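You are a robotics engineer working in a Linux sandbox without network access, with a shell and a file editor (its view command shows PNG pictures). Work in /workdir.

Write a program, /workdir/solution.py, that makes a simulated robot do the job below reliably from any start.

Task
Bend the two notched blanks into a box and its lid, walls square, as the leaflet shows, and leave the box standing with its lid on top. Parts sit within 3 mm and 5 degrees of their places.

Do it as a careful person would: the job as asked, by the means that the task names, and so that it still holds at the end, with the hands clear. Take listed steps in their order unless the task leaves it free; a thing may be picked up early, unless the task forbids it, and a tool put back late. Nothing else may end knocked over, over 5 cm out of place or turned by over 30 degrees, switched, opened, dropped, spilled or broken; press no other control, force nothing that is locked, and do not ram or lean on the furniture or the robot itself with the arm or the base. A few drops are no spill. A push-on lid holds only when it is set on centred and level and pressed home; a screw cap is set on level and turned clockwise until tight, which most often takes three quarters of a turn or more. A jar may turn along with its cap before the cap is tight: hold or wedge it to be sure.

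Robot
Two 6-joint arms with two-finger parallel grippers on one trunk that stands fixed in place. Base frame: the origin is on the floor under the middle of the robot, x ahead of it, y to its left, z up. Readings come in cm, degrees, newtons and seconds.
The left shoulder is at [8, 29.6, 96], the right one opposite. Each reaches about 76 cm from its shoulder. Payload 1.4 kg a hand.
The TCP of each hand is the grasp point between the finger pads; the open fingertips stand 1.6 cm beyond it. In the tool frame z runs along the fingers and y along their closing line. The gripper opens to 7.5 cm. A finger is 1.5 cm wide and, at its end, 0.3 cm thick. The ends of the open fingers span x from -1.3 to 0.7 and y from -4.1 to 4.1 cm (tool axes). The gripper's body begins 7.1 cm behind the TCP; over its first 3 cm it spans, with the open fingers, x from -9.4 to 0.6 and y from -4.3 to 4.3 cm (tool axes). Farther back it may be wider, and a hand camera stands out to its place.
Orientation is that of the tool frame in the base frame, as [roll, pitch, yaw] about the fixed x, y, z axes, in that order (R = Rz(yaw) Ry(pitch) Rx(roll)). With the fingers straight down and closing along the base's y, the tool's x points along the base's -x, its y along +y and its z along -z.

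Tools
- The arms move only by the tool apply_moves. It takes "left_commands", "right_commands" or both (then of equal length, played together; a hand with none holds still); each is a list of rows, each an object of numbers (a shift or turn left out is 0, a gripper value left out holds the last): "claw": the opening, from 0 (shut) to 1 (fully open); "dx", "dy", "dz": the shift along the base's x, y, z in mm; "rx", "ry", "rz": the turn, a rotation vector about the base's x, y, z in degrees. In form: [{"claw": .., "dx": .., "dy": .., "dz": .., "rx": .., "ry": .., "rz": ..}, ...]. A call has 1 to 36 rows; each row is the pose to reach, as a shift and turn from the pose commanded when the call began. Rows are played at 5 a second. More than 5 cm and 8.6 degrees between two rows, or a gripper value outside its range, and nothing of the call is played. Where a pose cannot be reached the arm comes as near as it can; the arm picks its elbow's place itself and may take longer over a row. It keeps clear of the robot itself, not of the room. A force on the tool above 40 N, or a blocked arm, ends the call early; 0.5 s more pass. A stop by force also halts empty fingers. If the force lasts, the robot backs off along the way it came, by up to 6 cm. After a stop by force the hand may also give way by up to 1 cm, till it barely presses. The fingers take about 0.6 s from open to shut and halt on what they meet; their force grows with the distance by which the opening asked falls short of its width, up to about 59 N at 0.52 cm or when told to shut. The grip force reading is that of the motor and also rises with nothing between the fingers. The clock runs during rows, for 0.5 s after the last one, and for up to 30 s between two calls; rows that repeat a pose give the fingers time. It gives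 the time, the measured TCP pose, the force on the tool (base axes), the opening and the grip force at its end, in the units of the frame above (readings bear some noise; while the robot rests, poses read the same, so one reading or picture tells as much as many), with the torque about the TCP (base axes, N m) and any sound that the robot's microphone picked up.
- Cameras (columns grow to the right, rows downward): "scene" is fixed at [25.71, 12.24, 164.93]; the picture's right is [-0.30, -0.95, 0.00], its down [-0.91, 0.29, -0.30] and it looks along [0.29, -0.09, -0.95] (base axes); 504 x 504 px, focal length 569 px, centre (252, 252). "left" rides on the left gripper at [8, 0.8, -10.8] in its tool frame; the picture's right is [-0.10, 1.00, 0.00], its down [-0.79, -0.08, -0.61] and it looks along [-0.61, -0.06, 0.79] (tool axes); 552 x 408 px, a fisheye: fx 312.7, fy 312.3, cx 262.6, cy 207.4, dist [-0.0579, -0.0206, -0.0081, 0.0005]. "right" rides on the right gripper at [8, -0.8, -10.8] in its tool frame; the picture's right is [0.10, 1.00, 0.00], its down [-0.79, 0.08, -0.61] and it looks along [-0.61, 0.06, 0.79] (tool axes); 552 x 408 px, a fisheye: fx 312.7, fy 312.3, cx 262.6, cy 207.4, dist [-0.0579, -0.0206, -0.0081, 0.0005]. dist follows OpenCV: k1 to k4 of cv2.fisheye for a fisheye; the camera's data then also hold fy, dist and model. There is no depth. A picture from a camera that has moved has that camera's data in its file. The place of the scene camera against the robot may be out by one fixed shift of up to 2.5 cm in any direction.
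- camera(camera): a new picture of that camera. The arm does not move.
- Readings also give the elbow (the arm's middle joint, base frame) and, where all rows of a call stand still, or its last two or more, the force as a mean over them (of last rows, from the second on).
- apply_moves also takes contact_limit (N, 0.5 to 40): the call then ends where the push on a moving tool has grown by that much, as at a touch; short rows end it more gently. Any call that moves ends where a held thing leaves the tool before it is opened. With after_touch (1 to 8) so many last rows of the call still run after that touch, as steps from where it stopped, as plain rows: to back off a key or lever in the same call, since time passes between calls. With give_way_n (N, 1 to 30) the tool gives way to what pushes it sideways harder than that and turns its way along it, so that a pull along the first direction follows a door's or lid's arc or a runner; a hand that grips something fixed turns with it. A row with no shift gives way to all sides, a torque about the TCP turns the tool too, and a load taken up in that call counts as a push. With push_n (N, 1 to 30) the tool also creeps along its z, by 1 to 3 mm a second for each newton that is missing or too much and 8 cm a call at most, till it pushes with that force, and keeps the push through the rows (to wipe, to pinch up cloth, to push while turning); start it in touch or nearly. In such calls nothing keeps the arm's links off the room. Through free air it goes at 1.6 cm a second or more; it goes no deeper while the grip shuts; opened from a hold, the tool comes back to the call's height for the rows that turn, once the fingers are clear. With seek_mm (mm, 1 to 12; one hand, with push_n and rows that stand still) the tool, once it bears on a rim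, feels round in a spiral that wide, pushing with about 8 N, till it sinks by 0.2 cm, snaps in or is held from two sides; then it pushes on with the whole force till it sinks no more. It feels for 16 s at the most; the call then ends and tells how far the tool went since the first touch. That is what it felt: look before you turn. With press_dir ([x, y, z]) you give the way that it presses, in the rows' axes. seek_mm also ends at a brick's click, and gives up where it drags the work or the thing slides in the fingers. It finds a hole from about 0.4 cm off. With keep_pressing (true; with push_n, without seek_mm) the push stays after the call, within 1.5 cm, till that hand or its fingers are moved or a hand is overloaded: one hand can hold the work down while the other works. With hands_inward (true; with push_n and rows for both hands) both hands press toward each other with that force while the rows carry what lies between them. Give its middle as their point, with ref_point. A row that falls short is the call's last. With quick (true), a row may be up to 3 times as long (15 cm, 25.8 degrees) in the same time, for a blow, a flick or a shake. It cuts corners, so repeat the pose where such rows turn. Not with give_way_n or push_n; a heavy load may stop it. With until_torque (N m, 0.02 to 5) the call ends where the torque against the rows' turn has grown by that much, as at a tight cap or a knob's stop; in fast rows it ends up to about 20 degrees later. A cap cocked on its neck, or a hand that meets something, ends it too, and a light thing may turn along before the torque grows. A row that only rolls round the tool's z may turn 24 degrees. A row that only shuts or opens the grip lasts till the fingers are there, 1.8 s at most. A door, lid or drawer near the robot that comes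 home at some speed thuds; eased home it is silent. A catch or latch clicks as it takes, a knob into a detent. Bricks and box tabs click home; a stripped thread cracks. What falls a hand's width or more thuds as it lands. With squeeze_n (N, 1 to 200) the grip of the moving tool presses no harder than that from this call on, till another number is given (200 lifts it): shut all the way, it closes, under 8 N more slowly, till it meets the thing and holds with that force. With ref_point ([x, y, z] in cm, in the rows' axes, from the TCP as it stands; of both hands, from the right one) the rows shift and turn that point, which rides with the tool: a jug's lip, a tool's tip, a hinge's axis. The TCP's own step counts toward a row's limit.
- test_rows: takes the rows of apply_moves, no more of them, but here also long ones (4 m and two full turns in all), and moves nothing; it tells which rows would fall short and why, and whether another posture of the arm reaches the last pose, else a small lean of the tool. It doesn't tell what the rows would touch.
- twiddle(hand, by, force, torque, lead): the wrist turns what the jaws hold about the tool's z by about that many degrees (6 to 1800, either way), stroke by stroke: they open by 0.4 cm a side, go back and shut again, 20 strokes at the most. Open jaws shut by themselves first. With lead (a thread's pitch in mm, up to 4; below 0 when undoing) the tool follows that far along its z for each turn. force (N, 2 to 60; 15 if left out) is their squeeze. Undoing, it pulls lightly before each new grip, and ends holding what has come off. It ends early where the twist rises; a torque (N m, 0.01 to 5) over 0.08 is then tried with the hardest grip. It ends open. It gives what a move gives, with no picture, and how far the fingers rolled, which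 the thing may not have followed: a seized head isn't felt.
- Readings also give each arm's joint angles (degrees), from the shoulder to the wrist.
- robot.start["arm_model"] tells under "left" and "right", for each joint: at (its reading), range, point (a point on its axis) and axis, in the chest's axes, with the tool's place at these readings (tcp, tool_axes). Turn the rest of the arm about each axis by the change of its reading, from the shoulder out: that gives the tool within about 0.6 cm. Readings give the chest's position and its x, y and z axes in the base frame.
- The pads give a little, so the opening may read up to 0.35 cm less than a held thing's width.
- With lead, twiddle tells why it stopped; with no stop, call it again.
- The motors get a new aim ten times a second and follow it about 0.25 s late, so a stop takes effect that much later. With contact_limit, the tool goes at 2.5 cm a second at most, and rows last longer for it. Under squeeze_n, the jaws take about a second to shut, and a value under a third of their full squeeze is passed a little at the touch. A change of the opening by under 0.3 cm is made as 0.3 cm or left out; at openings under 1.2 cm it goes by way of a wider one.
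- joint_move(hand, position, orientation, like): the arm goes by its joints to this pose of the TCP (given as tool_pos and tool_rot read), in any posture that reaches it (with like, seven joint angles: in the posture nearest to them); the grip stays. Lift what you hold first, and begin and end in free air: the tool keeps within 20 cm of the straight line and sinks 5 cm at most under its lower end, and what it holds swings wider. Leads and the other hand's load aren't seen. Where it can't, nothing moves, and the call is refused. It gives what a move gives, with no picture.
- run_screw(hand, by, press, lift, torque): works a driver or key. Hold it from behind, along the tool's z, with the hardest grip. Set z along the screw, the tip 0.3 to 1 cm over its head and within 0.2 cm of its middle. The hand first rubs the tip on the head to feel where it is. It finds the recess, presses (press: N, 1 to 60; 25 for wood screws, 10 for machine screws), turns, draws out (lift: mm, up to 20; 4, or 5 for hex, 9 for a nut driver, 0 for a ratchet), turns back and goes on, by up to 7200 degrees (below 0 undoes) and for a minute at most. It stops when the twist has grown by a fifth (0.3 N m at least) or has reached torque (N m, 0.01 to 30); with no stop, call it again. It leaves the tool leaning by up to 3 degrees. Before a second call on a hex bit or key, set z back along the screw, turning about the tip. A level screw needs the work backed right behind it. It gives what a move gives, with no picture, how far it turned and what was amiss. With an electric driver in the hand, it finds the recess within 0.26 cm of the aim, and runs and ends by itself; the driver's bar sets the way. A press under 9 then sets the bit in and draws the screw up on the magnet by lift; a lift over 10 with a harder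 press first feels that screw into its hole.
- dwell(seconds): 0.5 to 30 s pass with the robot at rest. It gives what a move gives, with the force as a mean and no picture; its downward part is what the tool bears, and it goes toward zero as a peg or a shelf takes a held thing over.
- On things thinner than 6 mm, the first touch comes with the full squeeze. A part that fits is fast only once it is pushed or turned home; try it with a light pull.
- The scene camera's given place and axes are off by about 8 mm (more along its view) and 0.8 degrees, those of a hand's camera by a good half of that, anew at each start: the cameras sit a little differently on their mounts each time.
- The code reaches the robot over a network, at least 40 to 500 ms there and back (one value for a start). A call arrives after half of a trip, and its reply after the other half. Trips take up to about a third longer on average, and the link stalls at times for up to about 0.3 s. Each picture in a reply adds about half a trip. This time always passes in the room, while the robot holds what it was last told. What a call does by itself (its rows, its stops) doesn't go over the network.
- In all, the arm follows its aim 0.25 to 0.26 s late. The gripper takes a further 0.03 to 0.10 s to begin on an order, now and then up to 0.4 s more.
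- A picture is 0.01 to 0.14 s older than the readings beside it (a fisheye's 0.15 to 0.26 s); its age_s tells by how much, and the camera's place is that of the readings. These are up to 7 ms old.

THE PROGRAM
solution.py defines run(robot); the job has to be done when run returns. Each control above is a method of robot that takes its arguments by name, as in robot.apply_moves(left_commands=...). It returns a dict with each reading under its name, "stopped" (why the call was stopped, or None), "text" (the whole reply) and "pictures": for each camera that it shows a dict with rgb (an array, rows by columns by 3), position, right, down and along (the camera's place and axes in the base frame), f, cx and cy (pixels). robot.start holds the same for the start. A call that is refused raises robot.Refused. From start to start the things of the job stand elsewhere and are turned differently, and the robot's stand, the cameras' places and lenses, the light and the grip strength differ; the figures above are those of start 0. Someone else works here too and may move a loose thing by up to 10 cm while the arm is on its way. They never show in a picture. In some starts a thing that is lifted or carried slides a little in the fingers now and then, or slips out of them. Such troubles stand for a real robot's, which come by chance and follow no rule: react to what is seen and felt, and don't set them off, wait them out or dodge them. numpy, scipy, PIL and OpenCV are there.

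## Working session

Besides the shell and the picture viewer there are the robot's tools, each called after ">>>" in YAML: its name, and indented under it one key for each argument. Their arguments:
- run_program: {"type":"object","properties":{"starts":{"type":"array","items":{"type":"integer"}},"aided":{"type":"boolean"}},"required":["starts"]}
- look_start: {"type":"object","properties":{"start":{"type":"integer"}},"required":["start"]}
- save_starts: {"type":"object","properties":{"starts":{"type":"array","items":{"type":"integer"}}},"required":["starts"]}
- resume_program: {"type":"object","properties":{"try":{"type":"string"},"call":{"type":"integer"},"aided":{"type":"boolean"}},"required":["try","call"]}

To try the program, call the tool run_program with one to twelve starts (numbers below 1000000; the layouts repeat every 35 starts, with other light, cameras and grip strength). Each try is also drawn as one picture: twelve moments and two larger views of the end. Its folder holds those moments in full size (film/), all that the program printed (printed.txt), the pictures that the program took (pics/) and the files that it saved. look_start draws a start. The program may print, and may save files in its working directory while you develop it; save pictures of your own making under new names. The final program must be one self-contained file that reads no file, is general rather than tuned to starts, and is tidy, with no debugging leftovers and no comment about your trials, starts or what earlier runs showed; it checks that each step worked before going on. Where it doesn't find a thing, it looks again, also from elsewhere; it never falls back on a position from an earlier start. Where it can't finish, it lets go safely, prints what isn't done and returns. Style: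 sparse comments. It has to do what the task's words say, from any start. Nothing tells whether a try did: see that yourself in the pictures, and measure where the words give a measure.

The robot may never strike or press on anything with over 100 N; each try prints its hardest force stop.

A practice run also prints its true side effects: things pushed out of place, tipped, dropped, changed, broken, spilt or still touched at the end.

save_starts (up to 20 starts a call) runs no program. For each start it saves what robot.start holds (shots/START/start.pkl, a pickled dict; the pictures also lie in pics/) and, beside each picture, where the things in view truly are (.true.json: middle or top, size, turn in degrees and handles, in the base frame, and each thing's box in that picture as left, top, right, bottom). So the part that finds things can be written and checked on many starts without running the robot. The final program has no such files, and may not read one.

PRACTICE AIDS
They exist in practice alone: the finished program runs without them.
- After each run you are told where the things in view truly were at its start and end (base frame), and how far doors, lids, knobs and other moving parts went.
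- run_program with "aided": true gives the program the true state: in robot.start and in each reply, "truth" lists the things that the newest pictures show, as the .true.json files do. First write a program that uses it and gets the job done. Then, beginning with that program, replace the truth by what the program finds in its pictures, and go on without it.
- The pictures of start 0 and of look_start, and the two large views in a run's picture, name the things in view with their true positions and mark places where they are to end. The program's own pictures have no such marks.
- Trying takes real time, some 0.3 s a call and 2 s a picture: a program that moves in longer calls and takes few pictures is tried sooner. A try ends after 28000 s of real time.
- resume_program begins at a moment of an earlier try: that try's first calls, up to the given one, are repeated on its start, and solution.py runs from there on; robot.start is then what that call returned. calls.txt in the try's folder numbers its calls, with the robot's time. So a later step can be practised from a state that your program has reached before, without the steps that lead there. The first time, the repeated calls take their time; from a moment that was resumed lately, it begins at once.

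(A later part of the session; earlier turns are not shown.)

>>> run_program:
  starts: [31,32,33,34,62]

```text
start 31: the program ran to its end; ended at 2718 s after 1569 calls; force stops 0; side effects: none; picture: runs/094_start31/film.png
truly, at the start (base frame, cm): 
truly, at the end (base frame, cm): wide box blank middle [46.4, 5.2, 80.5], turned -35.0 degrees; narrow lid blank middle [60.8, -19.1, 79.1], turned -1.0 degrees; second end box flap middle [40.7, 9.1, 78.7], turned to 90.7 degrees (shut 0.0, open 90.0); second end lid flap middle [53.5, -18.9, 78.0], turned to 89.9 degrees (shut 0.0, open 90.0); square steel offcut middle [46.6, -59.7, 76.2], turned 174.0 degrees; square steel offcut middle [46.3, -62.2, 76.1], turned 104.0 degrees; second long box flap middle [48.0, 7.4, 78.7], turned to 91.1 degrees (shut 0.0, open 90.0); square steel offcut middle [49.8, -61.1, 76.2], turned 148.0 degrees; small tapping hammer middle [53.7, -32.5, 76.9], turned -170.0 degrees; square steel offcut middle [52.9, -59.0, 76.3], turned 160.0 degrees; box forming block middle [46.5, 5.2, 78.2], turned -35.0 degrees; first long lid flap middle [60.7, -21.9, 77.9], turned to 91.0 degrees (shut 0.0, open 90.0); square steel offcut middle [46.5, -65.4, 76.3], turned 118.0 degrees; first long box flap middle [44.9, 3.0, 78.7], turned to 90.6 degrees (shut 0.0, open 90.0); lid forming block middle [60.7, -19.0, 77.5], turned -1.0 degrees; square steel offcut middle [51.5, -63.5, 76.0], turned 111.0 degrees
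truly, parts that move: second long box flap turns from 0 (shut) to 90 (open) degrees: 0 at the start, 0 to 91.1 on the way, 91.1 at the end; first long box flap turns from 0 (shut) to 90 (open) degrees: 0 at the start, 0 to 90.6 on the way, 90.6 at the end; first end box flap turns from 0 (shut) to 90 (open) degrees: 0 at the start, 0 to 90.8 on the way, 90.6 at the end; second end box flap turns from 0 (shut) to 90 (open) degrees: 0 at the start, 0 to 90.9 on the way, 90.7 at the end; second long lid flap turns from 0 (shut) to 90 (open) degrees: 0 at the start, 0 to 91.4 on the way, 91.4 at the end; second end lid flap turns from 0 (shut) to 90 (open) degrees: 0 at the start, 0 to 91.2 on the way, 89.9 at the end; first long lid flap turns from 0 (shut) to 90 (open) degrees: 0 at the start, 0 to 91.2 on the way, 91 at the end; first end lid flap turns from 0 (shut) to 90 (open) degrees: 0 at the start, 0 to 87.6 on the way, 87.6 at the end
Looking again: no clear way to bend an end wall of the lid.
Looking again: no clear way to bend an end wall of the lid.
Looking again: no clear way to bend an end wall of the lid.
Looking again: no clear way to bend an end wall of the lid.
Looking again: no clear way to bend an end wall of the lid.
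Looking again: no clear way to bend an end wall of the lid.
Looking again: no clear way to bend an end wall of the lid.
Looking again: no clear way to bend an end wall of the lid.
Looking again: no clear way to bend an end wall of the lid.
Looking again: no clear way to bend an end wall of the lid.
Looking again: no clear way to bend an end wall of the lid.
Looking again: no clear way to bend an end wall of the lid.
Not done: the lid is not seen to be on the standing box

start 32: the program ran to its end; ended at 1081 s after 616 calls; force stops 0; side effects: none; picture: runs/094_start32/film.png
truly, at the start (base frame, cm): 
truly, at the end (base frame, cm): narrow lid blank middle [51.4, -24.7, 79.7], turned 17.0 degrees; second end lid flap middle [44.5, -26.8, 78.6], turned to 89.9 degrees (shut 0.0, open 90.0); second end box flap middle [44.8, -26.6, 77.8], turned to 90.4 degrees (shut 0.0, open 90.0); second long lid flap middle [50.6, -21.9, 78.6], turned to 90.4 degrees (shut 0.0, open 90.0); first long box flap middle [50.7, -22.0, 77.8], turned to 92.4 degrees (shut 0.0, open 90.0); lid forming block middle [46.2, -13.6, 77.5], turned 9.0 degrees; square steel offcut middle [46.6, -59.7, 76.2], turned 174.0 degrees; square steel offcut middle [46.3, -62.2, 76.1], turned 104.0 degrees; square steel offcut middle [49.7, -61.1, 76.2], turned 148.0 degrees; small tapping hammer middle [53.6, -32.7, 76.9], turned -170.0 degrees; square steel offcut middle [52.9, -59.0, 76.3], turned 160.0 degrees; box forming block middle [50.6, 8.1, 78.2], turned -22.0 degrees; square steel offcut middle [46.5, -65.4, 76.3], turned 118.0 degrees; square steel offcut middle [51.5, -63.5, 76.0], turned 111.0 degrees; square steel offcut middle [54.7, -60.8,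 76.2], turned 137.0 degrees; lid middle [70.3, -43.8, 91.2], turned 94.0 degrees
truly, parts that move: second long lid flap turns from 0 (shut) to 90 (open) degrees: 0 at the start, 0 to 90.9 on the way, 90.4 at the end; first long lid flap turns from 0 (shut) to 90 (open) degrees: 0 at the start, 0 to 92.4 on the way, 92.2 at the end; first end lid flap turns from 0 (shut) to 90 (open) degrees: 0 at the start, 0 to 90 on the way, 90 at the end; second end lid flap turns from 0 (shut) to 90 (open) degrees: 0 at the start, 0 to 90.3 on the way, 89.9 at the end; first long box flap turns from 0 (shut) to 90 (open) degrees: 91.4 at the start, 91.4 to 92.4 on the way, 92.4 at the end; first end box flap turns from 0 (shut) to 90 (open) degrees: 90.9 at the start, 90.8 to 90.9 on the way, 90.8 at the end; second end box flap turns from 0 (shut) to 90 (open) degrees: 90.4 at the start, 90.4 to 90.4 on the way, 90.4 at the end; second long box flap turns from 0 (shut) to 90 (open) degrees: 90.1 at the start, 90 to 91.4 on the way, 91.4 at the end
Done: the box stands with its lid on.

start 33: the program ran to its end; ended at 1186 s after 611 calls; force stops 0; side effects: none; picture: runs/094_start33/film.png
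truly, at the start (base frame, cm): 
truly, at the end (base frame, cm): narrow lid blank middle [44.4, -20.0, 79.7], turned 13.0 degrees; second end lid flap middle [37.4, -21.6, 78.6], turned to 90.4 degrees (shut 0.0, open 90.0); second end box flap middle [37.5, -21.7, 77.8], turned to 91.4 degrees (shut 0.0, open 90.0); first long lid flap middle [45.1, -22.8, 78.6], turned to 90.9 degrees (shut 0.0, open 90.0); second long box flap middle [44.9, -22.7, 77.8], turned to 91.0 degrees (shut 0.0, open 90.0); square steel offcut middle [41.6, -54.7, 76.2], turned 174.0 degrees; second long lid flap middle [43.8, -17.2, 78.6], turned to 90.8 degrees (shut 0.0, open 90.0); first long box flap middle [43.7, -17.5, 77.8], turned to 91.0 degrees (shut 0.0, open 90.0); square steel offcut middle [41.3, -57.2, 76.1], turned 104.0 degrees; square steel offcut middle [44.7, -56.1, 76.2], turned 148.0 degrees; square steel offcut middle [47.9, -54.0, 76.3], turned 160.0 degrees; square steel offcut middle [41.5, -60.4, 76.3], turned 118.0 degrees; box forming block middle [47.0, 10.3, 78.2], turned 39.0 degrees; square steel offcut middle [46.5, -58.5, 76.0], turned 111.0 degrees; square steel offcut middle [49.7, -55.8, 76.2], turned 137.0 degrees; small tapping hammer middle [48.7, -27.4, 76.9], turned -171.0 degrees
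truly, parts that move: second long lid flap turns from 0 (shut) to 90 (open) degrees: 0 at the start, 0 to 90.8 on the way, 90.8 at the end; first long lid flap turns from 0 (shut) to 90 (open) degrees: 0 at the start, 0 to 90.9 on the way, 90.9 at the end; second end lid flap turns from 0 (shut) to 90 (open) degrees: 0 at the start, 0 to 90.4 on the way, 90.4 at the end; first end lid flap turns from 0 (shut) to 90 (open) degrees: 0 at the start, 0 to 90.3 on the way, 90.3 at the end; second end box flap turns from 0 (shut) to 90 (open) degrees: 91.4 at the start, 91.4 to 91.4 on the way, 91.4 at the end; first long box flap turns from 0 (shut) to 90 (open) degrees: 91 at the start, 91 to 91.1 on the way, 91 at the end; second long box flap turns from 0 (shut) to 90 (open) degrees: 90.7 at the start, 90.7 to 91.1 on the way, 91 at the end; first end box flap turns from 0 (shut) to 90 (open) degrees: 89.8 at the start, 89.7 to 89.8 on the way, 89.7 at the end
Done: the box stands with its lid on.

start 34: the program ran to its end; ended at 1744 s after 818 calls; force stops 0; side effects: none; picture: runs/094_start34/film.png
truly, at the start (base frame, cm): 
truly, at the end (base frame, cm): narrow lid blank middle [48.1, -18.5, 79.7], turned -2.0 degrees; second end lid flap middle [40.9, -18.2, 78.6], turned to 90.1 degrees (shut 0.0, open 90.0); second end box flap middle [41.1, -18.3, 77.8], turned to 89.9 degrees (shut 0.0, open 90.0); first long lid flap middle [48.0, -21.4, 78.6], turned to 90.8 degrees (shut 0.0, open 90.0); second long box flap middle [48.0, -21.2, 77.8], turned to 91.0 degrees (shut 0.0, open 90.0); square steel offcut middle [46.6, -54.7, 76.2], turned 174.0 degrees; square steel offcut middle [46.3, -57.2, 76.1], turned 104.0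 degrees; second long lid flap middle [48.2, -15.6, 78.6], turned to 91.5 degrees (shut 0.0, open 90.0); first long box flap middle [48.2, -15.8, 77.8], turned to 91.0 degrees (shut 0.0, open 90.0); square steel offcut middle [49.8, -56.1, 76.2], turned 148.0 degrees; box forming block middle [47.7, 9.5, 78.2], turned -27.0 degrees; square steel offcut middle [46.5, -60.4, 76.3], turned 118.0 degrees; square steel offcut middle [52.9, -54.0, 76.3], turned 160.0 degrees; square steel offcut middle [51.5, -58.5, 76.0], turned 111.0 degrees; square steel offcut middle [54.7, -55.8, 76.2], turned 137.0 degrees; square steel offcut middle [45.5, -64.6, 76.1], turned 143.0 degrees
truly, parts that move: second long box flap turns from 0 (shut) to 90 (open) degrees: 0 at the start, 0 to 91 on the way, 91 at the end; first long box flap turns from 0 (shut) to 90 (open) degrees: 0 at the start, 0 to 91.1 on the way, 91 at the end; second long lid flap turns from 0 (shut) to 90 (open) degrees: 0 at the start, 0 to 91.5 on the way, 91.5 at the end; first end box flap turns from 0 (shut) to 90 (open) degrees: 0 at the start, 0 to 91.4 on the way, 91.2 at the end; second end box flap turns from 0 (shut) to 90 (open) degrees: 0 at the start, 0 to 90.3 on the way, 89.9 at the end; second end lid flap turns from 0 (shut) to 90 (open) degrees: 0 at the start, 0 to 90.1 on the way, 90.1 at the end; first long lid flap turns from 0 (shut) to 90 (open) degrees: 0 at the start, 0 to 90.8 on the way, 90.8 at the end; first end lid flap turns from 0 (shut) to 90 (open) degrees: 0 at the start, 0 to 91.2 on the way, 91 at the end
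Done: the box stands with its lid on.

start 62: the program ran to its end; ended at 1494 s after 782 calls; force stops 1, the hardest at 40 N; side effects: none; picture: runs/094_start62/film.png
truly, at the start (base frame, cm): 
truly, at the end (base frame, cm): narrow lid blank middle [41.2, -14.4, 79.7], turned 91.0 degrees; second end lid flap middle [41.3, -21.7, 78.6], turned to 90.3 degrees (shut 0.0, open 90.0); second end box flap middle [41.5, -21.5, 77.8], turned to 90.7 degrees (shut 0.0, open 90.0); second long lid flap middle [38.3, -14.5, 78.6], turned to 90.4 degrees (shut 0.0, open 90.0); first long box flap middle [38.7, -14.6, 77.8], turned to 89.9 degrees (shut 0.0, open 90.0); first long lid flap middle [44.1, -14.4, 78.6], turned to 90.4 degrees (shut 0.0, open 90.0); square steel offcut middle [46.6, -54.7, 76.2], turned 174.0 degrees; square steel offcut middle [46.3, -57.2, 76.1], turned 104.0 degrees; square steel offcut middle [49.7, -56.1, 76.2], turned 148.0 degrees; first end lid flap middle [41.0, -7.2, 78.6], turned to 90.3 degrees (shut 0.0, open 90.0); first end box flap middle [41.2, -7.6, 77.8], turned to 90.5 degrees (shut 0.0, open 90.0); square steel offcut middle [52.9, -54.0, 76.3], turned 160.0 degrees; square steel offcut middle [46.5, -60.4, 76.3], turned 118.0 degrees; box forming block middle [45.5, 9.4, 78.2], turned 1.0 degrees; square steel offcut middle [51.5, -58.5, 76.0], turned 111.0 degrees; square steel offcut middle [54.7, -55.8, 76.2], turned 137.0 degrees
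truly, parts that move: first long lid flap turns from 0 (shut) to 90 (open) degrees: 88.5 at the start, 88.5 to 90.4 on the way, 90.4 at the end; second long lid flap turns from 0 (shut) to 90 (open) degrees: 88.1 at the start, 88.1 to 90.4 on the way, 90.4 at the end; second end lid flap turns from 0 (shut) to 90 (open) degrees: -0 at the start, -0 to 90.4 on the way, 90.3 at the end; first end lid flap turns from 0 (shut) to 90 (open) degrees: 0 at the start, 0 to 90.3 on the way, 90.3 at the end; first long box flap turns from 0 (shut) to 90 (open) degrees: 88.3 at the start, 88.3 to 89.9 on the way, 89.9 at the end; first end box flap turns from 0 (shut) to 90 (open) degrees: 90.5 at the start, 90.5 to 90.5 on the way, 90.5 at the end; second long box flap turns from 0 (shut) to 90 (open) degrees: 93.3 at the start, 93 to 94 on the way, 94 at the end; second end box flap turns from 0 (shut) to 90 (open) degrees: 90.8 at the start, 90.7 to 90.8 on the way, 90.7 at the end
Done: the box stands with its lid on.
```

```bash
cd /workdir; cmp solution.py tmp/tidy_v4.py && echo same; grep -n "folded\|formed" src/*.py | cut -c1-200
```

```text
same
src/d_tray.py:23:        self.side_known, self.lost, self.formed = True, False, False
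src/d_tray.py:48:    def folded(self):
src/d_tray.py:93:        """Points all over the folded tray, in its own frame."""
src/d_tray.py:135:    seen &= ~side[:, 0] | (not tray.folded) | (angles[i] < 80) | (np.maximum((sight * face).sum(1), (sight * outward).sum(1)) > 0.05)
src/d_tray.py:137:    seen &= (kind != 0) | tray.folded | ((sight * face).sum(1) > 0.15)  # seen edge on, a rim is mistaken for its fold
src/d_tray.py:230:    found = clear & (np.abs(J @ d - off) < np.maximum(0.9, 0.85 * thickness * tray.folded))
src/e_world.py:270:        """Likely poses of a folded tray that may have come to rest in any way, about so far from its last place."""
src/f_plan.py:257:    """How to move a block out of the box's way, crosswise, or back home once its blank is folded: the hand, its grip, and
src/f_plan.py:259:    headings = heading(tray.pose) + vec(-20, -10, 0, 10, 20) if aside else vec(heading(tray.home)) if tray.folded else np.arange(70, 111, 10.0)
src/f_plan.py:273:    elif tray.folded:
src/f_plan.py:275:        cost += 4 * lack(np.maximum(swing_room(other, LONG, tray, inv(other.pose) @ goals), 0), 5) * (not other.formed)
src/g_job.py:74:                if k == 3 and not seen[tray] and tray.vacated is None and tray.folded:
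src/g_job.py:420:            if -0.3 < excess < 0 and tray.folded and tray.vacated is None:  # the bare block
src/g_job.py:422:            for flap in LONG if excess > 0 and not tray.formed else ():  # the walls may still slant
src/g_job.py:657:                note('formed', tray.name, tray.angles.round(1), told(tray))  # dev
src/g_job.py:658:                tray.formed = True
src/g_job.py:691:            if not tray.formed:
```

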